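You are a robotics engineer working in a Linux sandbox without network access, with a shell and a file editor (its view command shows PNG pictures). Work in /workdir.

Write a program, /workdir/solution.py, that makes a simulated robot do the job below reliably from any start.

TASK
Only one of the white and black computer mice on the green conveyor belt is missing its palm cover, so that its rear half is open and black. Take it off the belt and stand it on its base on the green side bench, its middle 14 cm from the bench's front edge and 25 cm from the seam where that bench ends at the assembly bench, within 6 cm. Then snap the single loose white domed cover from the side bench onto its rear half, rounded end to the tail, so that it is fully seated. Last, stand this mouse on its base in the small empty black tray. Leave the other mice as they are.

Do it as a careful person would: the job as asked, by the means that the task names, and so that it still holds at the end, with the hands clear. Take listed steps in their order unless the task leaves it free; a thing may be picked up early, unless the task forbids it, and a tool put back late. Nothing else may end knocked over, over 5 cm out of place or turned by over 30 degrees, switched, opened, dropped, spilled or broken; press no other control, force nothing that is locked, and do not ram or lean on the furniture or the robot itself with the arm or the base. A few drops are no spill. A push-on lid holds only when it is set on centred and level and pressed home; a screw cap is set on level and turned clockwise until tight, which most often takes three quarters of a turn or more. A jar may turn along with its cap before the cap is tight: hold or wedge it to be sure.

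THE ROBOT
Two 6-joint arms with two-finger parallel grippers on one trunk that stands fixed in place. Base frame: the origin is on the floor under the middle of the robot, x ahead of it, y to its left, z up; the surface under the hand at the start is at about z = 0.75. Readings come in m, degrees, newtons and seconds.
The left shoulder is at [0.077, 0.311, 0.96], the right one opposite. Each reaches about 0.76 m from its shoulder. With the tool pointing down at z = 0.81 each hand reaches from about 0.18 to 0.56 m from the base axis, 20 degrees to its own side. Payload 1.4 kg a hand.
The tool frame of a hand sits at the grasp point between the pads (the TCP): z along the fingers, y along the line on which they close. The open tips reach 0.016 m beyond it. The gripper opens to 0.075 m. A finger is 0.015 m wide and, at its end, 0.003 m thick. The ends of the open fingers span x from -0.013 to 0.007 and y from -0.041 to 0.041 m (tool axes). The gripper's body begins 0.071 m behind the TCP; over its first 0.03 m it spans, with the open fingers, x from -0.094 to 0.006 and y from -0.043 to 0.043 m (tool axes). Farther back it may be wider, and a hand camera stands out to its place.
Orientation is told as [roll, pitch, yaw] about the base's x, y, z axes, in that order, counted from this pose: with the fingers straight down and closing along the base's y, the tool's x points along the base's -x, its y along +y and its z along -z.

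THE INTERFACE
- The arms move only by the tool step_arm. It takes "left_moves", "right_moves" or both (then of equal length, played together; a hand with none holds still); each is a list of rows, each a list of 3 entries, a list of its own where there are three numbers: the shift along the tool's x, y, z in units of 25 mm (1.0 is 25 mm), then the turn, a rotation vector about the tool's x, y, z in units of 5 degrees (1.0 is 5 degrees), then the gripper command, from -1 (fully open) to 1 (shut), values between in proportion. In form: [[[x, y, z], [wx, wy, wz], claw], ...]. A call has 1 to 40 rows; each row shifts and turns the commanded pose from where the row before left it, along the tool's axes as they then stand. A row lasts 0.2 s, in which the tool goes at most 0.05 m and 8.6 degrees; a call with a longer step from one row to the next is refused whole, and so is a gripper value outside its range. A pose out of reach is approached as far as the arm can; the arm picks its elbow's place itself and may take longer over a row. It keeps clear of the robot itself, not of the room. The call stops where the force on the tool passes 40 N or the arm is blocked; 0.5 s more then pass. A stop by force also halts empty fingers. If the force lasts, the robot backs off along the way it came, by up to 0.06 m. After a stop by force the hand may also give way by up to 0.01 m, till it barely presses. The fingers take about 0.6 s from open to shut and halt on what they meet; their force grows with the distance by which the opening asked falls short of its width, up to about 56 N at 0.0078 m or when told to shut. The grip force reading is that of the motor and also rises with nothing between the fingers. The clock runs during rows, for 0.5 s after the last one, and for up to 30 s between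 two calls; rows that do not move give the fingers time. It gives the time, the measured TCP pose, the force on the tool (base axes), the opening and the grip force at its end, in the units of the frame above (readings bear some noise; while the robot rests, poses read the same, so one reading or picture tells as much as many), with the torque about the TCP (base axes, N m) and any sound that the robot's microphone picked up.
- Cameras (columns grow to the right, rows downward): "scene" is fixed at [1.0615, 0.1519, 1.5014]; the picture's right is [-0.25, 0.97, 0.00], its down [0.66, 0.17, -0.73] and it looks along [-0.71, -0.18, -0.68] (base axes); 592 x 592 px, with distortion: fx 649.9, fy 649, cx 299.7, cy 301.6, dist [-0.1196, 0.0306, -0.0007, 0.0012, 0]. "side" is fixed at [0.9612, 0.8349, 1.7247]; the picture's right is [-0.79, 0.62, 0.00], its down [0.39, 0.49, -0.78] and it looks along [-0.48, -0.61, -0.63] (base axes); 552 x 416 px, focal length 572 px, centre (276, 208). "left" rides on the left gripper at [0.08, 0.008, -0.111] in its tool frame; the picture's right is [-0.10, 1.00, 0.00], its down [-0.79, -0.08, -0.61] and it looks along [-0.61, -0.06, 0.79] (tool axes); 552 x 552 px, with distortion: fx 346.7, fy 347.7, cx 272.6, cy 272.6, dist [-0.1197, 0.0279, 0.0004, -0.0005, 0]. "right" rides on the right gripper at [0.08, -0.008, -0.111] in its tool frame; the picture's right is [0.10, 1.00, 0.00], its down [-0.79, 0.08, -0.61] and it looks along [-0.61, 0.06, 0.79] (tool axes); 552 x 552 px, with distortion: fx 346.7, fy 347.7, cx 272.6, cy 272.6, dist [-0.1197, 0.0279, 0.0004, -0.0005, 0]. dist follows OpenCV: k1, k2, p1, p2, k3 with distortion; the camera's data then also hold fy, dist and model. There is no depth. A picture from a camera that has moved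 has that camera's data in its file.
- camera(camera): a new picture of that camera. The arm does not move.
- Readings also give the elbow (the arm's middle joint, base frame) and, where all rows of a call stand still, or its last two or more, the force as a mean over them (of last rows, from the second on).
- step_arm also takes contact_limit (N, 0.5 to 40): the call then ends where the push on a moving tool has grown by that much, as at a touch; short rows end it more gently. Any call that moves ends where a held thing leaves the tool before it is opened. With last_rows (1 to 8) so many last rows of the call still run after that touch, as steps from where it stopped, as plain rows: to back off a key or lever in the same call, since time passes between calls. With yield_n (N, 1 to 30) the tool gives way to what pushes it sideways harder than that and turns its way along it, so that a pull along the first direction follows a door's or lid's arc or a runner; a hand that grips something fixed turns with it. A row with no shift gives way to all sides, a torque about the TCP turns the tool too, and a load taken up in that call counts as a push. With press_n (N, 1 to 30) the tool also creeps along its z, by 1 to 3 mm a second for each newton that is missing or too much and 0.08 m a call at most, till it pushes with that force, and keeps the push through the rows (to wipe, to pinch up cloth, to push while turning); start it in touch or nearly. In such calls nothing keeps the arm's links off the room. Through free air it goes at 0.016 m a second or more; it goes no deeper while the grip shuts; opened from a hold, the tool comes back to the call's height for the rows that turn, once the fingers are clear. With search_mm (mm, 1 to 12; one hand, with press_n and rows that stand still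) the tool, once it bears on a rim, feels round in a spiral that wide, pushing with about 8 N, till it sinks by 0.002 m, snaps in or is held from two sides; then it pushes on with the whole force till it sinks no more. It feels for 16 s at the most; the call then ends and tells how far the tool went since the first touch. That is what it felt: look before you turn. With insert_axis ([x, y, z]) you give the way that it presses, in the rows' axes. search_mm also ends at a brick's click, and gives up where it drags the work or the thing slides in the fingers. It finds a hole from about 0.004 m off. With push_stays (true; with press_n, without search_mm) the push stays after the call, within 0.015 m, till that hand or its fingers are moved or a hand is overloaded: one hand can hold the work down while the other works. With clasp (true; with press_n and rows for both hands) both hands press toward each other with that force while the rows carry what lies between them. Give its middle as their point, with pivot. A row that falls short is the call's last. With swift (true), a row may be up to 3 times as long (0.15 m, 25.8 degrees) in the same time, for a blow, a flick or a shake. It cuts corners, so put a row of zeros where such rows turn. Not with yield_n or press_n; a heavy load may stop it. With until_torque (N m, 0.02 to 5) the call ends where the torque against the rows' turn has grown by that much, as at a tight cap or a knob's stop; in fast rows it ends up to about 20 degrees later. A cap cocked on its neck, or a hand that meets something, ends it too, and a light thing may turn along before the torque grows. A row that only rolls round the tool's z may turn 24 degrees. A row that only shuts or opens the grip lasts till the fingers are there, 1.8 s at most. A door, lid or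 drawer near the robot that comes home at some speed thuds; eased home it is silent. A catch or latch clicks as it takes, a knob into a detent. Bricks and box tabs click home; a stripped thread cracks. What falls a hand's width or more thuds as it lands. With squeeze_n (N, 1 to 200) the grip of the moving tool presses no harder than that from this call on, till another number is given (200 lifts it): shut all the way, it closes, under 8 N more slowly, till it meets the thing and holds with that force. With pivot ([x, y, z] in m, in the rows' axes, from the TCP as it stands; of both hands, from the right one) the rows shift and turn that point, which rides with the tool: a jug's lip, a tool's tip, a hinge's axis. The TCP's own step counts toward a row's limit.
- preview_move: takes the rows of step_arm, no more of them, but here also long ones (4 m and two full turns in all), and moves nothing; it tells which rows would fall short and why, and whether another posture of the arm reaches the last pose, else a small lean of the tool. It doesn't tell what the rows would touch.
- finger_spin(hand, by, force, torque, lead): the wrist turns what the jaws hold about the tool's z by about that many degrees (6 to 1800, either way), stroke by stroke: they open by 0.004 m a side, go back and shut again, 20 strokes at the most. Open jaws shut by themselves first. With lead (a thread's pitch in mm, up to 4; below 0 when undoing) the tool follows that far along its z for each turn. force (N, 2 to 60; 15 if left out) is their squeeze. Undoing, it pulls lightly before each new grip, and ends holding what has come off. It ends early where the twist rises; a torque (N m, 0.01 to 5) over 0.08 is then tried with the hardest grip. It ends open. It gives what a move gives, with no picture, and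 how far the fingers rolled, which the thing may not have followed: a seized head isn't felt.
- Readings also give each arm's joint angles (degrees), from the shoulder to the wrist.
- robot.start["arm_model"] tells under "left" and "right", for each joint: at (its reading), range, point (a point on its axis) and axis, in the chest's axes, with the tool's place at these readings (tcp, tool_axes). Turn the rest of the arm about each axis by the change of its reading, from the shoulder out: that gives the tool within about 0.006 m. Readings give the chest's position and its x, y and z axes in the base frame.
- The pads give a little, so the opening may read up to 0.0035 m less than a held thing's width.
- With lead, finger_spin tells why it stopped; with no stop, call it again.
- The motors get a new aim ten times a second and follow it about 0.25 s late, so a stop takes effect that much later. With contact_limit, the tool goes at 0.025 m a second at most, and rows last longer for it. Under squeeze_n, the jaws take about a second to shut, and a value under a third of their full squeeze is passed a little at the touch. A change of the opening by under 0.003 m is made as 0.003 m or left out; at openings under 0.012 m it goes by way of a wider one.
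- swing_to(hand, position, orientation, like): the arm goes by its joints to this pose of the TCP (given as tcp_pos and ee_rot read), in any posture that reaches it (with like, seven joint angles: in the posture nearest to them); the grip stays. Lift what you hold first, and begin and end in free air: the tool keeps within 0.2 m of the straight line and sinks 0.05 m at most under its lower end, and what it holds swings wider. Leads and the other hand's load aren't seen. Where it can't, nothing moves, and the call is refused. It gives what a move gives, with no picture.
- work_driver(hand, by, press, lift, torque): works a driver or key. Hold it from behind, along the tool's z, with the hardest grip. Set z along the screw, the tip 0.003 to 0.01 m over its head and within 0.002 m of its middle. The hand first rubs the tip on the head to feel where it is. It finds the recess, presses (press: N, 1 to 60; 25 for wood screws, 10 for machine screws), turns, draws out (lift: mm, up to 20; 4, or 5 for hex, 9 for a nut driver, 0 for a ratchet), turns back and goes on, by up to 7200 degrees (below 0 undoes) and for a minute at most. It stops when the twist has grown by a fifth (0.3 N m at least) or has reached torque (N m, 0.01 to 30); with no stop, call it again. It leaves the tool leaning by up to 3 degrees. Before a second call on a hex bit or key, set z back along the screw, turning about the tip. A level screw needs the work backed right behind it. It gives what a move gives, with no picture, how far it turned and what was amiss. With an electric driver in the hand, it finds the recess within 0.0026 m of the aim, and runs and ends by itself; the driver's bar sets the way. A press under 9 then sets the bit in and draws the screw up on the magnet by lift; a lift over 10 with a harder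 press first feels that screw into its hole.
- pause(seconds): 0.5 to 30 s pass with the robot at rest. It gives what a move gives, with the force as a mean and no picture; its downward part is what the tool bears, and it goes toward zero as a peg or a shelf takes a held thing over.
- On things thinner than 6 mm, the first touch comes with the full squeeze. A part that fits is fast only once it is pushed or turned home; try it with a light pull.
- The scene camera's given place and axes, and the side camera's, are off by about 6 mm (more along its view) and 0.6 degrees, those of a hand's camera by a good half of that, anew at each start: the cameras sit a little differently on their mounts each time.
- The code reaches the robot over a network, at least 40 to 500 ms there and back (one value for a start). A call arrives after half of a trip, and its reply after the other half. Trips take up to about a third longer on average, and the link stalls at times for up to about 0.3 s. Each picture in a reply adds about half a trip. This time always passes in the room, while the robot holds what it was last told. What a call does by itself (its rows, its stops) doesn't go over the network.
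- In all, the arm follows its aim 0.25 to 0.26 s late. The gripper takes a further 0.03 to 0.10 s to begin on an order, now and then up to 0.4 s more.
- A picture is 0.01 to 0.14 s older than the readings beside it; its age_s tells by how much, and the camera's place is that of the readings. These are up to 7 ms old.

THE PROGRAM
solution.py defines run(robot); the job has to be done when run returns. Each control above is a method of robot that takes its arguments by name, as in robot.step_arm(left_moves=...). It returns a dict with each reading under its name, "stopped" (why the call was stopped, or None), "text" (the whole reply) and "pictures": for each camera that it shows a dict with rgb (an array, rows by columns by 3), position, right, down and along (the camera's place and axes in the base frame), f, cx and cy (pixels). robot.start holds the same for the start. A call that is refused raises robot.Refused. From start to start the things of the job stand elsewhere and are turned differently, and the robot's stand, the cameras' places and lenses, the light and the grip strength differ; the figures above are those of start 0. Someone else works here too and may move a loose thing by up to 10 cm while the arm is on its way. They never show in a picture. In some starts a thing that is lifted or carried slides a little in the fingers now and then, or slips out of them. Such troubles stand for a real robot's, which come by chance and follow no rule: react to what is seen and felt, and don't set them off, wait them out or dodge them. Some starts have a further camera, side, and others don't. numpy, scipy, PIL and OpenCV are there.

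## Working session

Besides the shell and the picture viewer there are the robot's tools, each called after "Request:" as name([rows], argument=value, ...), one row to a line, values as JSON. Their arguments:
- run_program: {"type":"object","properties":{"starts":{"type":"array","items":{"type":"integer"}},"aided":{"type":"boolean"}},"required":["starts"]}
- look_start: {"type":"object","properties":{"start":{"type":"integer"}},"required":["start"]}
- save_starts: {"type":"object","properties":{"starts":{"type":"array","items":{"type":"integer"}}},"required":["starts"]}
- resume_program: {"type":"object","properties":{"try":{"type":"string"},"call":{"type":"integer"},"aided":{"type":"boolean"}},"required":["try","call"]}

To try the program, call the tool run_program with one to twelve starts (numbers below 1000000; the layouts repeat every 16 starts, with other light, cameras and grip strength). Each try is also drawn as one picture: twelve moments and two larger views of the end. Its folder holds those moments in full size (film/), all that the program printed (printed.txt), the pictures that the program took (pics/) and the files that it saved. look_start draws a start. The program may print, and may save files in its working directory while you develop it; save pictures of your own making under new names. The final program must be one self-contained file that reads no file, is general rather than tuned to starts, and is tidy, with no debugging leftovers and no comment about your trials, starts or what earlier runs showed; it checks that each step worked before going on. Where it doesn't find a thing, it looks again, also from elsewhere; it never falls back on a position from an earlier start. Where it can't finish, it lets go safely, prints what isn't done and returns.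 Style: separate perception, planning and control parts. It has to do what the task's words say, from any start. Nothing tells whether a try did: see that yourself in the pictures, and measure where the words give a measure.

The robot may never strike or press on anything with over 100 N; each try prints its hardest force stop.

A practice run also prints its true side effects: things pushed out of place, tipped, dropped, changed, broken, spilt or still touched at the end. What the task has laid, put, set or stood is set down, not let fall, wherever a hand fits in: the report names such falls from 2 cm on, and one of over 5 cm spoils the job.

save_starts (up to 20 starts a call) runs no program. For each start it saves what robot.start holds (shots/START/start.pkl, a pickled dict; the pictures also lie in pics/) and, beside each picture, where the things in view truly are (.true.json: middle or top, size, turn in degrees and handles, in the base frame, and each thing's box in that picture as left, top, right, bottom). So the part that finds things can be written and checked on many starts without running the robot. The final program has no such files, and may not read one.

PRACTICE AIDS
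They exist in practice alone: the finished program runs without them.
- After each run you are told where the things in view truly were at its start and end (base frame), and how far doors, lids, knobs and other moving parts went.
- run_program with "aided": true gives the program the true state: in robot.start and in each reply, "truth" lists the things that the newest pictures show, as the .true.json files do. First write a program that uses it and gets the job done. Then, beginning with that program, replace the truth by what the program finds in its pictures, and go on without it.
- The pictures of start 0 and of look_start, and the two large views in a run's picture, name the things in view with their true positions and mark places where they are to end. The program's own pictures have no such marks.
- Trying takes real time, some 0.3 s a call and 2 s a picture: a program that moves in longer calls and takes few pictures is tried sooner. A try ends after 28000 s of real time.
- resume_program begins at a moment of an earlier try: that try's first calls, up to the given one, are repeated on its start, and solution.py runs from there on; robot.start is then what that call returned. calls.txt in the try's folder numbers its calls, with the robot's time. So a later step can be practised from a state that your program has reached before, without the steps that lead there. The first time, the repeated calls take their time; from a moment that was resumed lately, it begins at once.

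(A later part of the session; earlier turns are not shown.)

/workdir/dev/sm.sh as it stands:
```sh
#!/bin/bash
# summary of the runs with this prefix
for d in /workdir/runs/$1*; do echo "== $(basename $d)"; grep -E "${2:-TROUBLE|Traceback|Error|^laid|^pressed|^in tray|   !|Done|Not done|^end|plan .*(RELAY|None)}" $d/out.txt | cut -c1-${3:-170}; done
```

Request:
run_program(starts=[0,2,5,6,8,10,14,15])

```text
start 0: the program ran to its end; ended at 587 s after 384 calls; force stops 0; side effects: none; picture: runs/017_start0/film.png
truly, at the start (base frame, m): loose-covered mouse middle [0.583, 0.174, 0.772], turned 64.0 degrees; side bench top [0.34, 0.08, 0.75], turned -90.0 degrees; black tray top [0.318, -0.278, 0.754], turned 28.0 degrees; bag of light guides middle [0.355, 0.5, 0.798], turned -90.0 degrees; white palm cover middle [0.34, -0.07, 0.762], turned -90.0 degrees; black parts tray middle [0.318, -0.278, 0.76], turned 28.0 degrees; frosted light guide middle [0.515, -0.215, 0.757], turned -81.0 degrees; left mouse button middle [0.554, 0.639, 0.78], turned to -0.0 degrees (shut 0.0, open 1.0); frosted light guide middle [0.53, -0.238, 0.759], turned 0.0 degrees; left mouse button middle [0.558, -0.024, 0.78], turned to -0.0 degrees (shut 0.0, open 1.0); frosted light guide middle [0.543, -0.225, 0.752], turned -157.0 degrees; frosted light guide middle [0.545, -0.239, 0.758], turned -134.0 degrees; yellow thumb button middle [0.568, -0.04, 0.775], slid to -0.0 (shut 0.0, open 0.001); scroll wheel middle [0.555, -0.004, 0.777], turned to -0.0 degrees (shut 0.0, open 360.0); right mouse button middle [0.562, 0.674, 0.78], turned to -0.0 degrees (shut 0.0, open 1.0); frosted light guide middle [0.548, -0.251, 0.76], turned -110.0 degrees
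truly, at the end (base frame, m): loose-covered mouse middle [0.362, 0.092, 0.769], turned 61.0 degrees; side bench top [0.34, 0.08, 0.75], turned -90.0 degrees; black tray top [0.318, -0.278, 0.754], turned 28.0 degrees; bag of light guides middle [0.355, 0.5, 0.798], turned -90.0 degrees; black parts tray middle [0.318, -0.278, 0.76], turned 28.0 degrees; right mouse button middle [0.574, 0.318, 0.78], turned to -0.0 degrees (shut 0.0, open 1.0); scroll wheel middle [0.566, 0.3, 0.777], turned to -0.0 degrees (shut 0.0, open 360.0); frosted light guide middle [0.53, -0.238, 0.759], turned 0.0 degrees; frosted light guide middle [0.556, -0.268, 0.761], turned -111.0 degrees; frosted light guide middle [0.555, -0.264, 0.77], turned -180.0 degrees; frosted light guide middle [0.548, -0.251, 0.76], turned -110.0 degrees; frosted light guide middle [0.562, -0.274, 0.754], turned -131.0 degrees; frosted light guide middle [0.57, -0.275, 0.762], turned -8.0 degrees; left mouse button middle [0.574, 0.282, 0.78], turned to -0.0 degrees (shut 0.0, open 1.0); frosted light guide middle [0.515, -0.215, 0.757], turned -81.0 degrees; yellow speed button middle [0.591, 0.3, 0.787], slid to -0.0 (shut 0.0, open 0.001)
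truly, parts that move: left mouse button turns from 0 (shut) to 1 (open) degrees: -0 at the start, -0 to -0 on the way, -0 at the end; left mouse button turns from 0 (shut) to 1 (open) degrees: -0 at the start, -0 to -0 on the way, -0 at the end; yellow thumb button slides from 0 (shut) to 1 (open) mm: -0 at the start, -0 to -0 on the way, -0 at the end; scroll wheel turns from 0 (shut) to 360 (open) degrees: -0 at the start, -0 to -0 on the way, -0 at the end; right mouse button turns from 0 (shut) to 1 (open) degrees: -0 at the start, -0 to -0 on the way, -0 at the end; left mouse button turns from 0 (shut) to 1 (open) degrees: -0 at the start, -0 to -0 on the way, -0 at the end; yellow speed button slides from 0 (shut) to 1 (open) mm: -0 at the start, -0 to -0 on the way, -0 at the end; right mouse button turns from 0 (shut) to 1 (open) degrees: -0 at the start, -0 to -0 on the way, -0 at the end
Trying again: the cover is not where it was
Not done: snapping the cover home; standing the mouse in the tray
end 384 t=587

start 2: the program ran to its end; ended at 251 s after 122 calls; force stops 0; side effects: none; picture: runs/017_start2/film.png
truly, at the start (base frame, m): loose-covered mouse middle [0.607, 0.21, 0.772], turned 120.0 degrees; side bench top [0.34, 0.13, 0.75], turned -90.0 degrees; black tray top [0.272, -0.299, 0.754], turned 167.0 degrees; white palm cover middle [0.34, -0.02, 0.762], turned -90.0 degrees; bag of light guides middle [0.355, 0.55, 0.798], turned -90.0 degrees; black parts tray middle [0.272, -0.299, 0.76], turned 167.0 degrees; frosted light guide middle [0.515, -0.165, 0.757], turned -81.0 degrees; frosted light guide middle [0.53, -0.188, 0.759], turned 0.0 degrees; frosted light guide middle [0.543, -0.175, 0.752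], turned -157.0 degrees; frosted light guide middle [0.545, -0.189, 0.758], turned -134.0 degrees; frosted light guide middle [0.548, -0.201, 0.76], turned -110.0 degrees; left mouse button middle [0.558, 0.026, 0.78], turned to -0.0 degrees (shut 0.0, open 1.0); frosted light guide middle [0.555, -0.214, 0.77], turned -180.0 degrees; yellow thumb button middle [0.568, 0.01, 0.775], slid to -0.0 (shut 0.0, open 0.001); scroll wheel middle [0.555, 0.046, 0.777], turned to -0.0 degrees (shut 0.0, open 360.0); frosted light guide middle [0.556, -0.218, 0.761], turned -111.0 degrees
truly, at the end (base frame, m): loose-covered mouse middle [0.272, -0.295, 0.773], turned 167.0 degrees; side bench top [0.34, 0.13, 0.75], turned -90.0 degrees; black tray top [0.272, -0.299, 0.754], turned 167.0 degrees; bag of light guides middle [0.355, 0.55, 0.798], turned -90.0 degrees; white palm cover middle [0.263, -0.333, 0.778], turned 166.0 degrees; frosted light guide middle [0.27, -0.306, 0.782], turned 167.0 degrees; yellow speed button middle [0.274, -0.286, 0.788], slid to -0.0 (shut 0.0, open 0.001); black parts tray middle [0.272, -0.299, 0.76], turned 167.0 degrees; right mouse button middle [0.296, -0.274, 0.781], turned to -0.0 degrees (shut 0.0, open 1.0); yellow thumb button middle [0.245, -0.276, 0.776], slid to -0.0 (shut 0.0, open 0.001); left mouse button middle [0.261, -0.265, 0.781], turned to -0.0 degrees (shut 0.0, open 1.0); scroll wheel middle [0.28, -0.262, 0.778], turned to -0.0 degrees (shut 0.0, open 360.0); right mouse button middle [0.574, 0.368, 0.78], turned to -0.0 degrees (shut 0.0, open 1.0); scroll wheel middle [0.566, 0.35, 0.777], turned to -0.0 degrees (shut 0.0, open 360.0); left mouse button middle [0.574, 0.332, 0.78], turned to -0.0 degrees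 (shut 0.0, open 1.0); yellow speed button middle [0.591, 0.35, 0.787], slid to -0.0 (shut 0.0, open 0.001)
truly, parts that move: left mouse button turns from 0 (shut) to 1 (open) degrees: -0 at the start, -0 to -0 on the way, -0 at the end; yellow thumb button slides from 0 (shut) to 1 (open) mm: -0 at the start, -0 to -0 on the way, -0 at the end; scroll wheel turns from 0 (shut) to 360 (open) degrees: -0 at the start, -0 to -0 on the way, -0 at the end; right mouse button turns from 0 (shut) to 1 (open) degrees: -0 at the start, -0 to -0 on the way, -0 at the end; scroll wheel turns from 0 (shut) to 360 (open) degrees: -0 at the start, -0 to -0 on the way, -0 at the end; left mouse button turns from 0 (shut) to 1 (open) degrees: -0 at the start, -0 to -0 on the way, -0 at the end; yellow speed button slides from 0 (shut) to 1 (open) mm: -0 at the start, -0 to -0 on the way, -0 at the end; left mouse button turns from 0 (shut) to 1 (open) degrees: -0 at the start, -0 to -0 on the way, -0 at the end
Done.
end 122 t=251

start 5: the program ran to its end; ended at 326 s after 143 calls; force stops 0; side effects: none; picture: runs/017_start5/film.png
truly, at the start (base frame, m): loose-covered mouse middle [0.636, 0.129, 0.772], turned -155.0 degrees; side bench top [0.34, 0.08, 0.75], turned -90.0 degrees; black tray top [0.35, -0.358, 0.754], turned -168.0 degrees; black parts tray middle [0.35, -0.358, 0.76], turned -168.0 degrees; white palm cover middle [0.34, -0.07, 0.762], turned -90.0 degrees; frosted light guide middle [0.515, -0.215, 0.757], turned -81.0 degrees; frosted light guide middle [0.53, -0.238, 0.759], turned 0.0 degrees; frosted light guide middle [0.545, -0.239, 0.758], turned -134.0 degrees; frosted light guide middle [0.548, -0.251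, 0.76], turned -110.0 degrees; frosted light guide middle [0.555, -0.264, 0.77], turned -180.0 degrees; frosted light guide middle [0.543, -0.225, 0.752], turned -157.0 degrees; frosted light guide middle [0.556, -0.268, 0.761], turned -111.0 degrees; frosted light guide middle [0.57, -0.252, 0.767], turned 52.0 degrees; frosted light guide middle [0.562, -0.274, 0.754], turned -131.0 degrees; frosted light guide middle [0.57, -0.275, 0.762], turned -8.0 degrees; frosted light guide middle [0.587, -0.265, 0.763], turned 95.0 degrees
truly, at the end (base frame, m): loose-covered mouse middle [0.353, -0.362, 0.773], turned -160.0 degrees; side bench top [0.34, 0.08, 0.75], turned -90.0 degrees; black tray top [0.35, -0.358, 0.754], turned -168.0 degrees; bag of light guides middle [0.355, 0.5, 0.798], turned -90.0 degrees; white palm cover middle [0.366, -0.398, 0.778], turned -160.0 degrees; frosted light guide middle [0.357, -0.372, 0.782], turned -160.0 degrees; yellow thumb button middle [0.32, -0.36, 0.776], slid to -0.0 (shut 0.0, open 0.001); yellow speed button middle [0.35, -0.353, 0.788], slid to -0.0 (shut 0.0, open 0.001); left mouse button middle [0.327, -0.343, 0.781], turned to -0.0 degrees (shut 0.0, open 1.0); scroll wheel middle [0.342, -0.329, 0.778], turned to 0.0 degrees (shut 0.0, open 360.0); right mouse button middle [0.361, -0.331, 0.781], turned to -0.0 degrees (shut 0.0, open 1.0); black parts tray middle [0.35, -0.358, 0.76], turned -168.0 degrees; right mouse button middle [0.574, 0.318, 0.78], turned to -0.0 degrees (shut 0.0, open 1.0); scroll wheel middle [0.566, 0.3, 0.777], turned to -0.0 degrees (shut 0.0, open 360.0); frosted light guide middle [0.53, -0.238, 0.759], turned 0.0 degrees; frosted light guide middle [0.556, -0.268, 0.761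], turned -111.0 degrees
truly, parts that move: right mouse button turns from 0 (shut) to 1 (open) degrees: -0 at the start, -0 to -0 on the way, -0 at the end; scroll wheel turns from 0 (shut) to 360 (open) degrees: -0 at the start, -0 to -0 on the way, 0 at the end; left mouse button turns from 0 (shut) to 1 (open) degrees: -0 at the start, -0 to -0 on the way, -0 at the end; left mouse button turns from 0 (shut) to 1 (open) degrees: -0 at the start, -0 to -0 on the way, -0 at the end; yellow speed button slides from 0 (shut) to 1 (open) mm: -0 at the start, -0 to -0 on the way, -0 at the end; scroll wheel turns from 0 (shut) to 360 (open) degrees: -0 at the start, -0 to -0 on the way, -0 at the end; scroll wheel turns from 0 (shut) to 360 (open) degrees: -0 at the start, -0 to -0 on the way, -0 at the end; right mouse button turns from 0 (shut) to 1 (open) degrees: -0 at the start, -0 to -0 on the way, -0 at the end
Trying again: the open mouse is not where it was
Trying again: the open mouse is not where it was
Done.
end 143 t=326

start 6: the program ran to its end; ended at 377 s after 212 calls; force stops 0; side effects: none; picture: runs/017_start6/film.png
truly, at the start (base frame, m): loose-covered mouse middle [0.694, 0.196, 0.772], turned 77.0 degrees; side bench top [0.39, 0.13, 0.75], turned -90.0 degrees; black tray top [0.414, -0.223, 0.754], turned 88.0 degrees; bag of light guides middle [0.405, 0.55, 0.798], turned -90.0 degrees; white palm cover middle [0.39, -0.02, 0.762], turned -90.0 degrees; black parts tray middle [0.414, -0.223, 0.76], turned 88.0 degrees; frosted light guide middle [0.565, -0.165, 0.757], turned -81.0 degrees; frosted light guide middle [0.58, -0.188, 0.759], turned 0.0 degrees; frosted light guide middle [0.593,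 -0.175, 0.752], turned -157.0 degrees; frosted light guide middle [0.595, -0.189, 0.758], turned -134.0 degrees; frosted light guide middle [0.598, -0.201, 0.76], turned -110.0 degrees; frosted light guide middle [0.605, -0.214, 0.77], turned -180.0 degrees; frosted light guide middle [0.606, -0.218, 0.761], turned -111.0 degrees; left mouse button middle [0.608, 0.026, 0.78], turned to -0.0 degrees (shut 0.0, open 1.0); scroll wheel middle [0.605, 0.046, 0.777], turned to -0.0 degrees (shut 0.0, open 360.0); frosted light guide middle [0.62, -0.202, 0.767], turned 52.0 degrees
truly, at the end (base frame, m): loose-covered mouse middle [0.415, -0.22, 0.773], turned 89.0 degrees; side bench top [0.39, 0.13, 0.75], turned -90.0 degrees; black tray top [0.414, -0.223, 0.754], turned 88.0 degrees; bag of light guides middle [0.405, 0.55, 0.798], turned -90.0 degrees; white palm cover middle [0.376, -0.219, 0.778], turned 89.0 degrees; frosted light guide middle [0.404, -0.22, 0.782], turned 89.0 degrees; right mouse button middle [0.441, -0.239, 0.781], turned to -0.0 degrees (shut 0.0, open 1.0); yellow speed button middle [0.425, -0.22, 0.788], slid to -0.0 (shut 0.0, open 0.001); black parts tray middle [0.414, -0.223, 0.76], turned 88.0 degrees; scroll wheel middle [0.45, -0.221, 0.778], turned to -0.0 degrees (shut 0.0, open 360.0); left mouse button middle [0.442, -0.203, 0.781], turned to -0.0 degrees (shut 0.0, open 1.0); yellow thumb button middle [0.428, -0.19, 0.776], slid to -0.0 (shut 0.0, open 0.001); scroll wheel middle [0.616, 0.35, 0.777], turned to -0.0 degrees (shut 0.0, open 360.0); right mouse button middle [0.624, 0.368, 0.78], turned to -0.0 degrees (shut 0.0, open 1.0); left mouse button middle [0.624, 0.332, 0.78], turned to -0.0 degrees (shut 0.0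, open 1.0); yellow speed button middle [0.641, 0.35, 0.787], slid to -0.0 (shut 0.0, open 0.001)
truly, parts that move: left mouse button turns from 0 (shut) to 1 (open) degrees: -0 at the start, -0 to -0 on the way, -0 at the end; scroll wheel turns from 0 (shut) to 360 (open) degrees: -0 at the start, -0 to -0 on the way, -0 at the end; right mouse button turns from 0 (shut) to 1 (open) degrees: -0 at the start, -0 to -0 on the way, -0 at the end; yellow speed button slides from 0 (shut) to 1 (open) mm: -0 at the start, -0 to -0 on the way, -0 at the end; yellow thumb button slides from 0 (shut) to 1 (open) mm: -0 at the start, -0 to -0 on the way, -0 at the end; left mouse button turns from 0 (shut) to 1 (open) degrees: -0 at the start, -0 to -0 on the way, -0 at the end; scroll wheel turns from 0 (shut) to 360 (open) degrees: -0 at the start, -0 to -0 on the way, -0 at the end; left mouse button turns from 0 (shut) to 1 (open) degrees: -0 at the start, -0 to -0 on the way, -0 at the end
Trying again: the open mouse is not where it was
Trying again: the tray is not where it was
Done.
end 212 t=377

start 8: the program ran to its end; ended at 246 s after 132 calls; force stops 0; side effects: none; picture: runs/017_start8/film.png
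truly, at the start (base frame, m): loose-covered mouse middle [0.695, 0.179, 0.772], turned -116.0 degrees; side bench top [0.34, 0.08, 0.75], turned -90.0 degrees; black tray top [0.366, -0.364, 0.754], turned -168.0 degrees; white palm cover middle [0.34, -0.07, 0.762], turned -90.0 degrees; bag of light guides middle [0.355, 0.5, 0.798], turned -90.0 degrees; frosted light guide middle [0.515, -0.215, 0.757], turned -81.0 degrees; frosted light guide middle [0.53, -0.238, 0.759], turned 0.0 degrees; frosted light guide middle [0.543, -0.225, 0.752], turned -157.0 degrees; frosted light guide middle [0.545, -0.239, 0.758], turned -134.0 degrees; black parts tray middle [0.366, -0.364, 0.76], turned -168.0 degrees; frosted light guide middle [0.548, -0.251, 0.76], turned -110.0 degrees; frosted light guide middle [0.555, -0.264, 0.77], turned -180.0 degrees; frosted light guide middle [0.556, -0.268, 0.761], turned -111.0 degrees; frosted light guide middle [0.57, -0.252, 0.767], turned 52.0 degrees; frosted light guide middle [0.562, -0.274, 0.754], turned -131.0 degrees; left mouse button middle [0.558, -0.024, 0.78], turned to -0.0 degrees (shut 0.0, open 1.0)
truly, at the end (base frame, m): loose-covered mouse middle [0.369, -0.365, 0.773], turned -161.0 degrees; side bench top [0.34, 0.08, 0.75], turned -90.0 degrees; black tray top [0.366, -0.364, 0.754], turned -168.0 degrees; bag of light guides middle [0.355, 0.5, 0.798], turned -90.0 degrees; yellow thumb button middle [0.336, -0.363, 0.776], slid to -0.0 (shut 0.0, open 0.001); frosted light guide middle [0.372, -0.375, 0.782], turned -161.0 degrees; white palm cover middle [0.381, -0.401, 0.778], turned -161.0 degrees; yellow speed button middle [0.366, -0.356, 0.788], slid to -0.0 (shut 0.0, open 0.001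); left mouse button middle [0.343, -0.346, 0.781], turned to -0.0 degrees (shut 0.0, open 1.0); scroll wheel middle [0.357, -0.332, 0.778], turned to 0.0 degrees (shut 0.0, open 360.0); right mouse button middle [0.377, -0.334, 0.781], turned to -0.0 degrees (shut 0.0, open 1.0); black parts tray middle [0.366, -0.364, 0.76], turned -168.0 degrees; left mouse button middle [0.554, 0.639, 0.78], turned to -0.0 degrees (shut 0.0, open 1.0); frosted light guide middle [0.53, -0.238, 0.759], turned 0.0 degrees; frosted light guide middle [0.555, -0.264, 0.77], turned -180.0 degrees; frosted light guide middle [0.556, -0.268, 0.761], turned -111.0 degrees
truly, parts that move: left mouse button turns from 0 (shut) to 1 (open) degrees: -0 at the start, -0 to -0 on the way, -0 at the end; right mouse button turns from 0 (shut) to 1 (open) degrees: -0 at the start, -0 to -0 on the way, -0 at the end; scroll wheel turns from 0 (shut) to 360 (open) degrees: -0 at the start, -0 to -0 on the way, 0 at the end; right mouse button turns from 0 (shut) to 1 (open) degrees: -0 at the start, -0 to -0 on the way, -0 at the end; yellow thumb button slides from 0 (shut) to 1 (open) mm: -0 at the start, -0 to -0 on the way, -0 at the end; yellow speed button slides from 0 (shut) to 1 (open) mm: -0 at the start, -0 to -0 on the way, -0 at the end; left mouse button turns from 0 (shut) to 1 (open) degrees: -0 at the start, -0 to -0 on the way, -0 at the end; scroll wheel turns from 0 (shut) to 360 (open) degrees: -0 at the start, -0 to -0 on the way, -0 at the end
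Done.
end 132 t=245

start 10: the program ran to its end; ended at 309 s after 178 calls; force stops 0; side effects: black tray was pushed out of place; picture: runs/017_start10/film.png
truly, at the start (base frame, m): loose-covered mouse middle [0.697, 0.188, 0.772], turned -93.0 degrees; side bench top [0.39, 0.18, 0.75], turned -90.0 degrees; black tray top [0.421, -0.154, 0.754], turned 13.0 degrees; white palm cover middle [0.39, 0.03, 0.762], turned -90.0 degrees; black parts tray middle [0.421, -0.154, 0.76], turned 13.0 degrees; bag of light guides middle [0.405, 0.6, 0.798], turned -90.0 degrees; frosted light guide middle [0.565, -0.115, 0.757], turned -81.0 degrees; frosted light guide middle [0.58, -0.138, 0.759], turned 0.0 degrees; frosted light guide middle [0.593, -0.125, 0.752], turned -157.0 degrees; frosted light guide middle [0.595, -0.139, 0.758], turned -134.0 degrees; frosted light guide middle [0.598, -0.151, 0.76], turned -110.0 degrees; frosted light guide middle [0.605, -0.164, 0.77], turned -180.0 degrees; frosted light guide middle [0.606, -0.168, 0.761], turned -111.0 degrees; frosted light guide middle [0.62, -0.152, 0.767], turned 52.0 degrees; left mouse button middle [0.608, 0.076, 0.78], turned to -0.0 degrees (shut 0.0, open 1.0); frosted light guide middle [0.612, -0.174, 0.754], turned -131.0 degrees
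truly, at the end (base frame, m): loose-covered mouse middle [0.402, -0.297, 0.773], turned 177.0 degrees; side bench top [0.39, 0.18, 0.75], turned -90.0 degrees; black tray top [0.404, -0.296, 0.754], turned -3.0 degrees; bag of light guides middle [0.405, 0.6, 0.798], turned -90.0 degrees; white palm cover middle [0.4, -0.336, 0.778], turned 176.0 degrees; frosted light guide middle [0.402, -0.308, 0.782], turned 177.0 degrees; yellow thumb button middle [0.372, -0.283, 0.776], slid to -0.0 (shut 0.0, open 0.001); yellow speed button middle [0.403, -0.288, 0.788], slid to -0.0 (shut 0.0, open 0.001); left mouse button middle [0.386, -0.27, 0.781], turned to -0.0 degrees (shut 0.0, open 1.0); black parts tray middle [0.404, -0.296, 0.76], turned -3.0 degrees; scroll wheel middle [0.404, -0.263, 0.778], turned to 0.0 degrees (shut 0.0, open 360.0); right mouse button middle [0.422, -0.272, 0.781], turned to -0.0 degrees (shut 0.0, open 1.0); scroll wheel middle [0.616, 0.4, 0.777], turned to -0.0 degrees (shut 0.0, open 360.0); right mouse button middle [0.624, 0.418, 0.78], turned to -0.0 degrees (shut 0.0, open 1.0); left mouse button middle [0.624, 0.382, 0.78], turned to -0.0 degrees (shut 0.0, open 1.0); yellow speed button middle [0.641, 0.4, 0.787], slid to -0.0 (shut 0.0, open 0.001)
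truly, parts that move: left mouse button turns from 0 (shut) to 1 (open) degrees: -0 at the start, -0 to -0 on the way, -0 at the end; scroll wheel turns from 0 (shut) to 360 (open) degrees: -0 at the start, -0 to -0 on the way, 0 at the end; right mouse button turns from 0 (shut) to 1 (open) degrees: -0 at the start, -0 to -0 on the way, -0 at the end; yellow speed button slides from 0 (shut) to 1 (open) mm: -0 at the start, -0 to -0 on the way, -0 at the end; yellow thumb button slides from 0 (shut) to 1 (open) mm: -0 at the start, -0 to -0 on the way, -0 at the end; scroll wheel turns from 0 (shut) to 360 (open) degrees: -0 at the start, -0 to -0 on the way, -0 at the end; right mouse button turns from 0 (shut) to 1 (open) degrees: -0 at the start, -0 to -0 on the way, -0 at the end; left mouse button turns from 0 (shut) to 1 (open) degrees: -0 at the start, -0 to -0 on the way, -0 at the end
Trying again: the tray is not where it was
Done.
end 178 t=308

start 14: the program ran to its end; ended at 275 s after 156 calls; force stops 0; side effects: none; picture: runs/017_start14/film.png
truly, at the start (base frame, m): loose-covered mouse middle [0.714, 0.155, 0.772], turned -119.0 degrees; side bench top [0.34, 0.08, 0.75], turned -90.0 degrees; black tray top [0.38, -0.287, 0.754], turned -72.0 degrees; bag of light guides middle [0.355, 0.5, 0.798], turned -90.0 degrees; white palm cover middle [0.34, -0.07, 0.762], turned -90.0 degrees; left mouse button middle [0.554, 0.639, 0.78], turned to -0.0 degrees (shut 0.0, open 1.0); black parts tray middle [0.38, -0.287, 0.76], turned -72.0 degrees; yellow thumb button middle [0.564, 0.623, 0.775], slid to -0.0 (shut 0.0, open 0.001); scroll wheel middle [0.55, 0.659, 0.777], turned to -0.0 degrees (shut 0.0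, open 360.0); yellow speed button middle [0.574, 0.653, 0.787], slid to -0.0 (shut 0.0, open 0.001); right mouse button middle [0.562, 0.674, 0.78], turned to -0.0 degrees (shut 0.0, open 1.0); frosted light guide middle [0.594, 0.648, 0.781], turned -104.0 degrees; finished mouse middle [0.584, 0.65, 0.772], turned -104.0 degrees; frosted light guide middle [0.515, -0.215, 0.757], turned -81.0 degrees; right mouse button middle [0.574, 0.318, 0.78], turned to -0.0 degrees (shut 0.0, open 1.0); scroll wheel middle [0.566, 0.3, 0.777], turned to -0.0 degrees (shut 0.0, open 360.0)
truly, at the end (base frame, m): loose-covered mouse middle [0.384, -0.288, 0.773], turned -80.0 degrees; side bench top [0.34, 0.08, 0.75], turned -90.0 degrees; black tray top [0.38, -0.287, 0.754], turned -72.0 degrees; bag of light guides middle [0.355, 0.5, 0.798], turned -90.0 degrees; left mouse button middle [0.361, -0.311, 0.781], turned to -0.0 degrees (shut 0.0, open 1.0); yellow thumb button middle [0.377, -0.32, 0.776], slid to -0.0 (shut 0.0, open 0.001); scroll wheel middle [0.35, -0.294, 0.778], turned to 0.0 degrees (shut 0.0, open 360.0); yellow speed button middle [0.375, -0.29, 0.788], slid to -0.0 (shut 0.0, open 0.001); right mouse button middle [0.355, -0.275, 0.781], turned to -0.0 degrees (shut 0.0, open 1.0); frosted light guide middle [0.395, -0.286, 0.782], turned -80.0 degrees; black parts tray middle [0.38, -0.287, 0.76], turned -72.0 degrees; white palm cover middle [0.422, -0.281, 0.778], turned -80.0 degrees; left mouse button middle [0.554, 0.639, 0.78], turned to -0.0 degrees (shut 0.0, open 1.0); yellow thumb button middle [0.564, 0.623, 0.775], slid to -0.0 (shut 0.0, open 0.001); scroll wheel middle [0.55, 0.659, 0.777], turned to -0.0 degrees (shut 0.0,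 open 360.0); right mouse button middle [0.574, 0.318, 0.78], turned to -0.0 degrees (shut 0.0, open 1.0)
truly, parts that move: left mouse button turns from 0 (shut) to 1 (open) degrees: -0 at the start, -0 to -0 on the way, -0 at the end; yellow thumb button slides from 0 (shut) to 1 (open) mm: -0 at the start, -0 to -0 on the way, -0 at the end; scroll wheel turns from 0 (shut) to 360 (open) degrees: -0 at the start, -0 to -0 on the way, -0 at the end; yellow speed button slides from 0 (shut) to 1 (open) mm: -0 at the start, -0 to -0 on the way, -0 at the end; right mouse button turns from 0 (shut) to 1 (open) degrees: -0 at the start, -0 to -0 on the way, -0 at the end; right mouse button turns from 0 (shut) to 1 (open) degrees: -0 at the start, -0 to -0 on the way, -0 at the end; scroll wheel turns from 0 (shut) to 360 (open) degrees: -0 at the start, -0 to -0 on the way, -0 at the end; left mouse button turns from 0 (shut) to 1 (open) degrees: -0 at the start, -0 to -0 on the way, -0 at the end
Trying again: the left arm was stopped
Done.
end 156 t=275

start 15: the program ran to its end; ended at 534 s after 300 calls; force stops 0; side effects: none; picture: runs/017_start15/film.png
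truly, at the start (base frame, m): loose-covered mouse middle [0.645, 0.188, 0.772], turned -130.0 degrees; side bench top [0.34, 0.13, 0.75], turned -90.0 degrees; black tray top [0.352, -0.268, 0.754], turned 120.0 degrees; bag of light guides middle [0.355, 0.55, 0.798], turned -90.0 degrees; white palm cover middle [0.34, -0.02, 0.762], turned -90.0 degrees; black parts tray middle [0.352, -0.268, 0.76], turned 120.0 degrees; frosted light guide middle [0.515, -0.165, 0.757], turned -81.0 degrees; frosted light guide middle [0.53, -0.188, 0.759], turned 0.0 degrees; frosted light guide middle [0.545, -0.189, 0.758], turned -134.0 degrees; frosted light guide middle [0.543, -0.175, 0.752], turned -157.0 degrees; frosted light guide middle [0.548, -0.201, 0.76], turned -110.0 degrees; frosted light guide middle [0.555, -0.214, 0.77], turned -180.0 degrees; right mouse button middle [0.574, 0.368, 0.78], turned to -0.0 degrees (shut 0.0, open 1.0); frosted light guide middle [0.556, -0.218, 0.761], turned -111.0 degrees; scroll wheel middle [0.566, 0.35, 0.777], turned to -0.0 degrees (shut 0.0, open 360.0); frosted light guide middle [0.57, -0.202, 0.767], turned 52.0 degrees
truly, at the end (base frame, m): loose-covered mouse middle [0.35, 0.146, 0.769], turned -143.0 degrees; side bench top [0.34, 0.13, 0.75], turned -90.0 degrees; black tray top [0.352, -0.268, 0.754], turned 120.0 degrees; bag of light guides middle [0.355, 0.55, 0.798], turned -90.0 degrees; black parts tray middle [0.352, -0.268, 0.76], turned 120.0 degrees; right mouse button middle [0.349, 0.178, 0.777], turned to -0.0 degrees (shut 0.0, open 1.0); scroll wheel middle [0.33, 0.174, 0.774], turned to 0.0 degrees (shut 0.0, open 360.0); right mouse button middle [0.574, 0.368, 0.78], turned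 to -0.0 degrees (shut 0.0, open 1.0); scroll wheel middle [0.566, 0.35, 0.777], turned to -0.0 degrees (shut 0.0, open 360.0); left mouse button middle [0.32, 0.156, 0.777], turned to -0.0 degrees (shut 0.0, open 1.0); yellow speed button middle [0.345, 0.154, 0.784], slid to -0.0 (shut 0.0, open 0.001); left mouse button middle [0.574, 0.332, 0.78], turned to -0.0 degrees (shut 0.0, open 1.0); yellow speed button middle [0.591, 0.35, 0.787], slid to -0.0 (shut 0.0, open 0.001); yellow thumb button middle [0.318, 0.138, 0.772], slid to -0.0 (shut 0.0, open 0.001); frosted light guide middle [0.357, 0.138, 0.778], turned -143.0 degrees; yellow thumb button middle [0.588, 0.319, 0.775], slid to -0.0 (shut 0.0, open 0.001)
truly, parts that move: right mouse button turns from 0 (shut) to 1 (open) degrees: -0 at the start, -0 to -0 on the way, -0 at the end; scroll wheel turns from 0 (shut) to 360 (open) degrees: -0 at the start, -0 to -0 on the way, -0 at the end; left mouse button turns from 0 (shut) to 1 (open) degrees: -0 at the start, -0 to -0 on the way, -0 at the end; yellow speed button slides from 0 (shut) to 1 (open) mm: -0 at the start, -0 to -0 on the way, -0 at the end; yellow thumb button slides from 0 (shut) to 1 (open) mm: -0 at the start, -0 to -0 on the way, -0 at the end; scroll wheel turns from 0 (shut) to 360 (open) degrees: -0 at the start, -0 to -0 on the way, -0 at the end; right mouse button turns from 0 (shut) to 1 (open) degrees: -0 at the start, -0 to -0 on the way, -0 at the end; left mouse button turns from 0 (shut) to 1 (open) degrees: -0 at the start, -0 to -0 on the way, -0 at the end
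Trying again: the open mouse is not where it was
Not done: snapping the cover home; standing the mouse in the tray
end 300 t=533
```

```bash
cd /workdir/dev; ./sm.sh 017
```

```text
== 017_start0
laid [-2.3  1.5 -2.4 -3.  -0.7  1. ]
   ! 92 step_arm ['stopped in row 10 (right hand): the arm was blocked (hand on something outside); the commanded pose is now the measured one']
   ! 108 step_arm ['stopped in row 10 (right hand): the arm was blocked (hand on something outside); the commanded pose is now the measured one']
   ! 123 step_arm ['stopped in row 10 (right hand): the arm was blocked (hand on something outside); the commanded pose is now the measured one']
pressed [-3.1  7.2 -4.7  1.  -8.1  2.9]
   ! 156 step_arm ['stopped in row 10 (right hand): the arm was blocked (hand on something outside); the commanded pose is now the measured one']
   ! 167 step_arm ['stopped in row 10 (right hand): the arm was blocked (hand on something outside); the commanded pose is now the measured one']
   ! 174 step_arm ['stopped in row 10 (right hand): the arm was blocked (hand on something outside); the commanded pose is now the measured one']
pressed [-0.1 -3.3  5.4  4.4 -2.2  0.7]
   ! 209 step_arm ['stopped in row 1 (right hand): the arm was blocked (hand on something outside); the commanded pose is now the measured one']
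   ! 227 step_arm ['stopped in row 10 (right hand): the arm was blocked (hand on something outside); the commanded pose is now the measured one']
pressed [-4.7  4.9 -5.7  8.  -2.7  1.3]
   ! 274 step_arm ['stopped in row 10 (right hand): the arm was blocked (hand on something outside); the commanded pose is now the measured one']
pressed [-1.6  1.7 -2.2  6.7 -2.8  0.8]
   ! 328 step_arm ['stopped in row 10 (right hand): the arm was blocked (hand on something outside); the commanded pose is now the measured one']
pressed [ 0.3  0.3  5.6 11.1 -2.6 -0.9]
   ! 356 step_arm ['stopped in row 10 (right hand): the arm was blocked (hand on something outside); the commanded pose is now the measured one']
   ! 374 step_arm ['stopped in row 10 (right hand): the arm was blocked (hand on something outside); the commanded pose is now the measured one']
   TROUBLE 379 the cover is not where it was ['press_cover', 'cover_error', 'sight']
Not done: snapping the cover home; standing the mouse in the tray
end 384 t=587
== 017_start10
   ! 37 step_arm ['heard: click, click']
laid [ 0.9  3.5 -1.7 -0.1 -0.2 -1. ]
   ! 83 step_arm ['heard: snap']
pressed [ 0.7  3.6 -2.9 -0.3 -0.5 -0.9]
   TROUBLE 112 the tray is not where it was ['stand_in_tray', 'sight']
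in tray [ -1.4   0.1   6.2  -0.6  -1.4 179.6]
Done.
end 178 t=308
== 017_start14
   ! 23 step_arm ["left hand out of reach, approached as far as the arm can: row 19 (row 19: the arm would meet the robot's body; short by 0.006 m and 0.0 degrees)"]
   TROUBLE 23 the left arm was stopped ['stand_on_bench', 'fetch', 'move']
   ! 25 step_arm ["left hand out of reach, approached as far as the arm can: row 2 (row 2: the arm would meet the robot's body; short by 0.011 m and 3.0 degrees)"]
laid [ 0.9  3.6 -1.7 -0.2 -0.7  0. ]
   ! 106 step_arm ['heard: snap']
pressed [ 0.5  3.5 -3.3 -0.7 -0.6 -0.1]
in tray [ 2.8 -1.6 10.1  1.   0.1 -7.8]
Done.
end 156 t=275
== 017_start15
   TROUBLE 18 the open mouse is not where it was ['stand_on_bench', 'fetch', 'pick', 'descend', 'sight']
laid [-2.1  1.5 -1.7 -2.5 -1.   1.1]
pressed [-2.1  0.9 -1.3 -2.5 -0.3  0.9]
pressed [-1.5  0.4 -0.7 -2.7 -1.2  0.6]
pressed [-2.1  0.8 -1.3 -2.6 -0.2  1.1]
pressed [-2.2  0.8 -1.5 -2.7 -0.5  1.1]
pressed [-2.2  1.  -1.5 -2.6 -0.4  1.2]
Not done: snapping the cover home; standing the mouse in the tray
end 300 t=533
== 017_start2
laid [ 0.9  3.2 -2.7 -1.  -0.5 -0.4]
   ! 77 step_arm ['heard: snap']
pressed [ 1.1  2.9 -2.6 -0.9 -1.2 -0.9]
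in tray [ -1.8   4.4   9.8  -1.    1.1 179.6]
Done.
end 122 t=251
== 017_start5
   TROUBLE 6 the open mouse is not where it was ['stand_on_bench', 'fetch', 'inspect']
   TROUBLE 12 the open mouse is not where it was ['stand_on_bench', 'fetch', 'inspect']
   ! 31 step_arm ['heard: click, click']
   ! 39 step_arm ['heard: click']
   ! 41 step_arm ['heard: click']
laid [ 1.   3.1 -1.6 -0.2 -0.3 -0.3]
   ! 87 step_arm ['heard: snap']
pressed [ 0.7  3.4 -2.6 -0.3 -0.3 -0.2]
in tray [   2.1    0.3    7.7   -0.1   -2.5 -172.6]
Done.
end 143 t=326
== 017_start6
   TROUBLE 37 the open mouse is not where it was ['stand_on_bench', 'set_down', 'sight']
laid [ 0.3  2.9 -3.1 -1.2  0.2  0.1]
   ! 121 step_arm ['heard: snap']
pressed [ 1.1  2.7 -2.5 -0.9 -1.1 -0.4]
   TROUBLE 149 the tray is not where it was ['stand_in_tray', 'sight']
in tray [  -3.9   -0.9    9.9    0.5    1.8 -180. ]
Done.
end 212 t=377
== 017_start8
   ! 33 step_arm ['heard: click']
   ! 34 step_arm ['heard: click']
laid [ 0.4  3.5 -2.3 -0.2 -0.3 -0.1]
   ! 81 step_arm ['heard: snap']
pressed [ 0.4  3.8 -2.8 -0.1 -0.3 -0.2]
in tray [   2.4    0.7    7.1    0.6   -0.5 -172.5]
Done.
end 132 t=245
```

```bash
cd /workdir/runs; sed -n '/stand_on_bench/,/^laid/p' 017_start15/out.txt | cut -c1-130 | head -75; echo; sed -n '/lay_cover/,/^laid/p' 017_start0/out.txt | cut -c1-130
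```

```text
# 4 t=8 stand_on_bench
  plan 4 open mouse (650 185 750 h-40 l0) left y36 h89 t42 -> (351 133 750 h-53 l0) z22  room 22
    ? 7 open mouse 0.14 ['(652 183 762 h-42 l3)'] 4.2s
    ? 7 mouse 0.045 ['(615 344 757 h-1 l4)'] 0.3s
    ? 7 mouse 0.045 [] 0.4s
  plan 7 open mouse (652 183 762 h-42 l3) left y36 h89 t42 -> (351 133 750 h-53 l0) z22  room 33
      . 11 open mouse ['0.83/162', '0.79/159'] [ 0.8 -0.9  0.  -0.5  0.3  0.5]
      . 13 open mouse ['0.46/347', '0.59/353'] [ 2.7 -1.9 -0.9  0.6 -0.4 -0.3]
      . 18 open mouse ['0.51/355', '0.51/354'] None
    ? 18 open mouse 0.03 [] 0.2s
   TROUBLE 18 the open mouse is not where it was ['stand_on_bench', 'fetch', 'pick', 'descend', 'sight']
Trying again: the open mouse is not where it was
# 18 t=68 recover
# 19 t=71 survey
    ? 22 open mouse 0.3 ['(650 185 750 h-40 l0)'] 2.2s
    ? 22 tray 0.3 [] 1.4s
    ? 22 cover 0.3 ['(348 -22 749 h1 l0)', '(622 25 750 h-15 l0)'] 1.7s
    ? 23 tray 0.3 ['(354 -274 749 h30 l0)'] 1.6s
# 23 t=77 stand_on_bench
  plan 23 open mouse (650 185 750 h-40 l0) left y36 h89 t42 -> (351 133 750 h-53 l0) z22  room 22
    ? 26 open mouse 0.14 ['(655 185 761 h-42 l3)'] 4.5s
    ? 26 mouse 0.045 ['(616 346 757 h-1 l4)'] 0.3s
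    ? 26 mouse 0.045 [] 0.3s
  plan 26 open mouse (655 185 761 h-42 l3) left y36 h89 t42 -> (351 133 750 h-53 l0) z22  room 31
      . 30 open mouse ['0.83/149', '0.84/149'] [ 4.  -1.6 -0.1 -0.8  0.6  0.6]
      . 32 open mouse ['0.72/177', '0.79/179'] [ 0.6  0.5  1.4  0.1 -0.1 -0.1]
      . 38 open mouse ['0.43/354', '0.59/357'] [-0.2 -3.3 -0.6  0.6 -0.4 -0.1]
      . 44 open mouse ['0.60/346', '0.59/345'] [-0.3 -0.2 -0.5  0.   0.   0.1]
      . 47 open mouse ['0.40/407', '0.60/415'] [ 0.8 -1.3 -0.9  0.5  0.1 -0.1]
      . 49 open mouse ['0.58/410', '0.58/410', '0.56/411'] [ 0.   0.1  0.2 -0.   0.   0. ]
      . 55 open mouse ['0.57/411', '0.57/411', '0.59/412'] [-0.   0.1 -0.2  0.1 -0.   0.1]
      . 57 open mouse ['0.29/411', '0.56/420', '0.21/410'] [-0.3  0.7 -0.7  3.2  0.5 -0.8]
      . 67 open mouse ['0.07/153', '0.83/166'] [-3.2  2.3  2.8 -4.7 -1.   1. ]
# 67 t=154 lay_cover
  plan 67 cover (348 -22 749 h1 l0) left y24 h89 t0 -> (378 104 773 h-52 l6) z53  room 48
    ? 70 cover 0.14 ['(340 -40 748 h-1 l2)'] 1.8s
    ? 70 open mouse 0.045 ['(354 122 748 h-53 l3)'] 0.2s
  plan 70 cover (340 -40 748 h-1 l2) left y24 h89 t0 -> (376 92 762 h-53 l4) z53  room 51
      . 74 cover ['0.98/123', '0.98/124'] [-1.6 -1.1  3.   0.  -0.6  0.1]
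      . 77 cover ['0.96/137', '0.96/137'] [-1.9 -0.8  1.1  0.1 -0.2 -0. ]
      . 80 cover ['0.94/144', '0.94/144'] [-0.2 -0.3 -0.1  0.1  0.   0.3]
      . 82 cover ['0.95/110', '0.95/110', '0.77/111'] [ 1.2  0.3  0.6 -0.   0.5  0.1]
      . 84 cover ['0.92/109', '0.92/109', '0.90/108'] [-0.   0.1  0.1 -0.1 -0.  -0.1]
      . 86 cover ['0.57/109', '0.61/109', '0.52/109'] [-0.   0.  -0.1 -0.1  0.  -0.2]
      . 86 open mouse ['0.10/202', '0.91/190'] [-7.7 -6.7  3.6  0.2  1.4  0.1]
      . 88 cover ['0.57/110', '0.56/109', '0.56/109'] [-0.  -0.2 -0.3  0.1  0.  -0.7]
      . 88 open mouse ['0.92/201', '0.92/201'] [ 1.8 -0.5 -1.1 -0.4 -0.1 -0.3]
      . 90 cover ['0.59/111', '0.60/111', '0.63/111'] [ 0.  -0.  -0.   0.  -0.   0.5]
      . 90 open mouse ['0.90/204', '0.90/204'] [ 0.9 -0.4 -0.3  0.1 -0.1 -0.1]
      . 92 cover ['0.64/110', '0.67/111', '0.62/109'] [-0.1 -0.1 -0.1  0.  -0.   0. ]
      . 92 open mouse ['0.87/211', '0.86/211'] [ 0.2 -0.7 -0.9 -0.8  0.1  0.1]
      . 98 cover ['0.70/110', '0.44/117', '0.69/110'] [ 0.   0.2  0.2 -0.1 -0.   0.2]
      . 98 open mouse ['0.86/224', '0.87/224'] [ 0.   0.  -0.3 -0.3  0.1  0.1]
      . 104 cover ['0.65/109', '0.65/110', '0.03/109'] [ 0.   5.4 -5.5 -2.8  0.4  0.6]
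      . 104 open mouse ['0.86/228', '0.86/228'] [-0.2  0.2 -1.2  0.1 -0.1  0.1]
      . 110 cover ['0.68/108', '0.65/109', '0.06/109'] [-0.1 -2.9  2.8  2.1 -0.3 -0.6]
      . 110 open mouse ['0.82/185', '0.82/185'] [-1.1 -0.7  2.8  0.4  0.2  0.1]
      . 116 cover ['0.71/111', '0.70/110', '0.71/110'] [-0.   0.1  0.1 -0.   0.   0.2]
      . 116 open mouse ['0.88/197', '0.87/197'] [ 1.5 -0.1 -0.9 -0.4 -0.1 -0.6]
      . 121 cover ['0.97/115', '0.97/115'] [-2.8  1.  -0.7 -3.  -0.8  0.1]
      . 121 open mouse ['0.94/169', '0.92/169'] [-1.8  0.9  0.7 -0.4  0.2 -0.4]
laid [-2.1  1.5 -1.7 -2.5 -1.   1.1]

# 39 t=92 lay_cover
  plan 39 cover (354 -73 749 h-4 l0) right y24 h89 t0 -> (328 106 766 h149 l10) z53  room 58
    ? 44 cover 0.14 ['(341 -61 745 h1 l1)'] 1.7s
    ? 44 open mouse 0.045 ['(352 100 756 h150 l1)'] 0.3s
  plan 44 cover (341 -61 745 h1 l1) right y24 h89 t0 -> (319 118 769 h150 l7) z53  room 60
      . 47 cover ['0.98/118', '0.98/118'] [ 1.8  1.2  2.2  0.2 -0.4 -0.2]
      . 49 cover ['0.95/134', '0.95/134'] [ 0.6 -0.7 -0.1 -0.   0.2 -0.2]
      . 51 cover ['0.94/142', '0.94/142'] [ 0.2 -0.5  0.4  0.2 -0.2  0.3]
      . 53 cover ['0.95/106', '0.95/106', '0.95/106'] [ 0.1  0.2  0.2 -0.  -0.   0.1]
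      . 55 cover ['0.92/106', '0.93/105', '0.92/106'] [-0.   0.1  0.1 -0.1  0.  -0.3]
      . 57 cover ['0.95/111', '0.95/110', '0.51/107'] [-0.3 -0.4 -1.2  1.6 -0.2 -0. ]
      . 57 open mouse ['0.09/212', '0.91/201'] [ 5.8 -3.  -3.   0.6 -0.4  0.2]
      . 59 cover ['0.95/110', '0.95/109', '0.95/111'] [ 0.  -0.2 -0.3  0.   0.   0. ]
      . 59 open mouse ['0.91/220', '0.91/220'] [ 0.7 -0.8  0.5 -0.2  0.2 -0.1]
      . 61 cover ['0.95/112', '0.95/112', '0.95/110'] [-0.1  0.3  0.3 -0.   0.  -0. ]
      . 61 open mouse ['0.90/223', '0.89/224'] [-0.6  0.3 -0.7  0.2  0.   0.1]
      . 63 cover ['0.94/109', '0.95/110', '0.95/110'] [0.  0.1 0.1 0.  0.  0. ]
      . 63 open mouse ['0.87/230', '0.86/231'] [-0.3 -1.9 -0.6 -0.3  0.  -0.1]
      . 65 cover ['0.93/110', '0.93/110', '0.94/110'] [-0.1 -0.2 -0.2 -0.   0.  -0.1]
      . 65 open mouse ['0.86/246', '0.85/246'] [-0.5  0.2 -0.3 -0.6  0.2  0.3]
      . 68 cover ['0.97/109', '0.97/109', '0.97/111'] [-0.1  0.1 -0.  -0.1  0.   0.2]
      . 68 open mouse ['0.84/203', '0.85/202'] [ 0.4  0.3  0.7 -0.2 -0.  -0.1]
      . 73 cover ['0.97/113', '0.97/113'] [ 0.2  0.9 -1.8 -2.7 -1.   0.6]
      . 73 open mouse ['0.91/185', '0.91/184'] [ 0.7  1.4  0.5  0.3  0.1 -0.2]
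laid [-2.3  1.5 -2.4 -3.  -0.7  1. ]
```

```bash
cd /workdir/runs; sed -n '/stand_in_tray/,/^Done/p' 017_start10/out.txt | cut -c1-130 | head -32;  sed -n '/stand_on_bench/,/lay_cover/p' 017_start5/out.txt | cut -c1-130; grep -B3 -A3 TROUBLE 017_start6/out.txt | cut -c1-130
```

```text
# 88 t=165 stand_in_tray
  plan 88 mouse (392 186 751 h0 l2) left y32 h89 t36 -> (421 -158 744 h-71 l1) z22  room 42
    ? 92 mouse 0.14 ['(390 185 750 h0 l1)'] 3.0s
  plan 92 mouse (390 185 750 h0 l1) left y32 h89 t36 -> (421 -158 744 h-71 l1) z22  room 41
      . 96 mouse ['0.77/229', '0.77/229'] [-0.4  3.5 -1.3  0.1  0.4  0.5]
      . 99 mouse ['0.62/393', '0.62/391'] [ 0.8  0.1 -0.3  0.  -0.4  0.1]
      . 101 mouse ['0.65/442', '0.66/441'] [-0.4 -0.3 -0.4 -0.3 -0.1 -0.1]
      . 103 mouse ['0.60/437', '0.54/436', '0.58/439'] [ 0.1  0.  -0.1 -0.  -0.  -0.2]
      . 105 mouse ['0.62/433', '0.54/435', '0.59/432'] [ 0.1  0.   0.2  0.  -0.   0.1]
      . 112 mouse ['0.59/437', '0.55/438', '0.51/436'] [-0.2 -0.1 -0.3  0.1 -0.1 -0.4]
      . 112 tray ['0.00/182', '0.08/212'] None
    ? 112 tray 0.14 [] 0.9s
   TROUBLE 112 the tray is not where it was ['stand_in_tray', 'sight']
Trying again: the tray is not where it was
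# 112 t=203 recover
# 135 t=232 survey
    ? 138 mouse 0.3 ['(635 87 750 h-15 l0)'] 3.2s
    ? 138 tray 0.3 ['(401 -290 749 h85 l0)'] 1.4s
    ? 139 mouse 0.3 ['(378 24 750 h-74 l0)', '(624 81 750 h-15 l0)'] 2.5s
# 139 t=239 stand_in_tray
  plan 139 mouse (378 24 750 h-74 l0) right y35 h-89 t0 -> (401 -290 753 h-94 l0) z33  room 37
    ? 142 mouse 0.14 ['(395 28 752 h-71 l1)'] 3.1s
  plan 142 mouse (395 28 752 h-71 l1) right y35 h-89 t0 -> (401 -290 753 h-94 l0) z33  room 31
      . 145 mouse ['0.87/196', '0.86/197'] [-1.8 -0.2  0.3  0.1  0.2 -0.2]
      . 147 mouse ['0.73/229', '0.73/229'] [ 0.2 -2.6 -0.3 -0.1  0.2  0. ]
      . 150 mouse ['0.73/208', '0.72/208'] [ 0.1 -0.7 -0.3 -1.1 -0.6  0.1]
      . 152 mouse ['0.76/168', '0.76/170', '0.68/167'] [-0.6 -0.1  0.2  0.  -0.1  0.5]
      . 156 mouse ['0.78/165', '0.77/168', '0.73/168'] [ 0.  -0.3  0.2  0.1  0.  -0.1]
      . 159 mouse ['0.74/169', '0.74/171', '0.63/166'] [-0.1  0.1  0.1 -0.  -0.  -0. ]
      . 159 tray ['0.54/65', '1.00/73'] [-0.  -4.1 -2.6  0.3  2.2  3.5]
      . 161 mouse ['0.67/166', '0.67/166', '0.67/168'] [-0.1  0.  -0.  -0.  -0.   0.1]
      . 161 tray ['0.97/187', '0.98/188'] [ 1.2  0.9 -2.5 -1.   0.2  0.2]
# 3 t=10 stand_on_bench
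  plan 3 open mouse (630 136 750 h-64 l0) left y36 h89 t42 -> (341 93 750 h-44 l0) z22  room 10
    ? 6 open mouse 0.14 [] 3.7s
   TROUBLE 6 the open mouse is not where it was ['stand_on_bench', 'fetch', 'inspect']
Trying again: the open mouse is not where it was
# 6 t=47 recover
# 6 t=47 survey
    ? 9 open mouse 0.3 ['(630 136 750 h-64 l0)'] 2.6s
    ? 9 tray 0.3 ['(346 -352 749 h103 l0)'] 1.4s
    ? 9 cover 0.3 ['(335 -65 749 h0 l0)', '(614 -23 750 h-12 l0)'] 2.0s
# 9 t=58 stand_on_bench
  plan 9 open mouse (630 136 750 h-64 l0) left y36 h89 t42 -> (341 93 750 h-44 l0) z22  room 10
    ? 12 open mouse 0.14 [] 3.4s
   TROUBLE 12 the open mouse is not where it was ['stand_on_bench', 'fetch', 'inspect']
Trying again: the open mouse is not where it was
# 12 t=72 recover
# 12 t=72 survey
    ? 15 open mouse 0.3 ['(630 136 750 h-64 l0)'] 2.2s
    ? 15 tray 0.3 ['(346 -352 749 h103 l0)'] 1.3s
    ? 15 cover 0.3 ['(335 -65 749 h0 l0)', '(614 -23 750 h-12 l0)'] 1.8s
# 15 t=83 stand_on_bench
  plan 15 open mouse (630 136 750 h-64 l0) left y36 h89 t42 -> (341 93 750 h-44 l0) z22  room 10
    ? 18 open mouse 0.14 ['(640 131 757 h-61 l0)'] 3.6s
    ? 18 mouse 0.045 [] 0.3s
    ? 18 mouse 0.045 [] 0.2s
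  plan 18 open mouse (640 131 757 h-61 l0) left y-36 h89 t36 -> (341 93 750 h-44 l0) z22  room 28
      . 22 open mouse ['0.83/208', '0.83/207'] [ 4.5  3.   1.8  1.  -0.2 -0.2]
      . 24 open mouse ['0.80/217', '0.80/218'] [ 1.6 -1.6 -1.2 -0.6 -0.4 -0.3]
      . 28 open mouse ['0.71/219', '0.71/219'] [-0.4 -1.4 -0.  -0.5  0.2 -0.2]
      . 30 open mouse ['0.84/189', '0.84/189', '0.84/189'] [-0.4 -0.1 -0.   0.1 -0.1 -0.7]
   ! 31 step_arm ['heard: click, click']
      . 33 open mouse ['0.82/186', '0.81/186', '0.76/189'] [ 0.1 -0.2  0.   0.2  0.   0.2]
      . 35 open mouse ['0.76/188', '0.76/188', '0.76/188'] [ 0.1 -0.   0.1  0.   0.   0. ]
   ! 39 step_arm ['heard: click']
   ! 41 step_arm ['heard: click']
      . 45 open mouse ['0.88/213', '0.88/214'] [ 1.6  3.7  3.6  1.7 -1.1 -0.4]
# 45 t=145 lay_cover
      . 26 open mouse ['0.53/104', '0.71/108', '0.47/105'] [-2.5  4.   6.8 -3.9 -3.1 -5.7]
      . 37 open mouse ['0.36/201', '0.36/197'] None
    ? 37 open mouse 0.03 [] 0.2s
   TROUBLE 37 the open mouse is not where it was ['stand_on_bench', 'set_down', 'sight']
Trying again: the open mouse is not where it was
# 37 t=89 recover
# 38 t=91 survey
--
      . 149 mouse ['0.68/206', '0.68/206', '0.66/207'] [ 0.2 -0.2 -0.   0.1 -0.  -0.1]
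      . 149 tray ['0.10/153', '0.50/149'] None
    ? 149 tray 0.14 [] 1.7s
   TROUBLE 149 the tray is not where it was ['stand_in_tray', 'sight']
Trying again: the tray is not where it was
# 149 t=279 recover
# 171 t=309 survey
```

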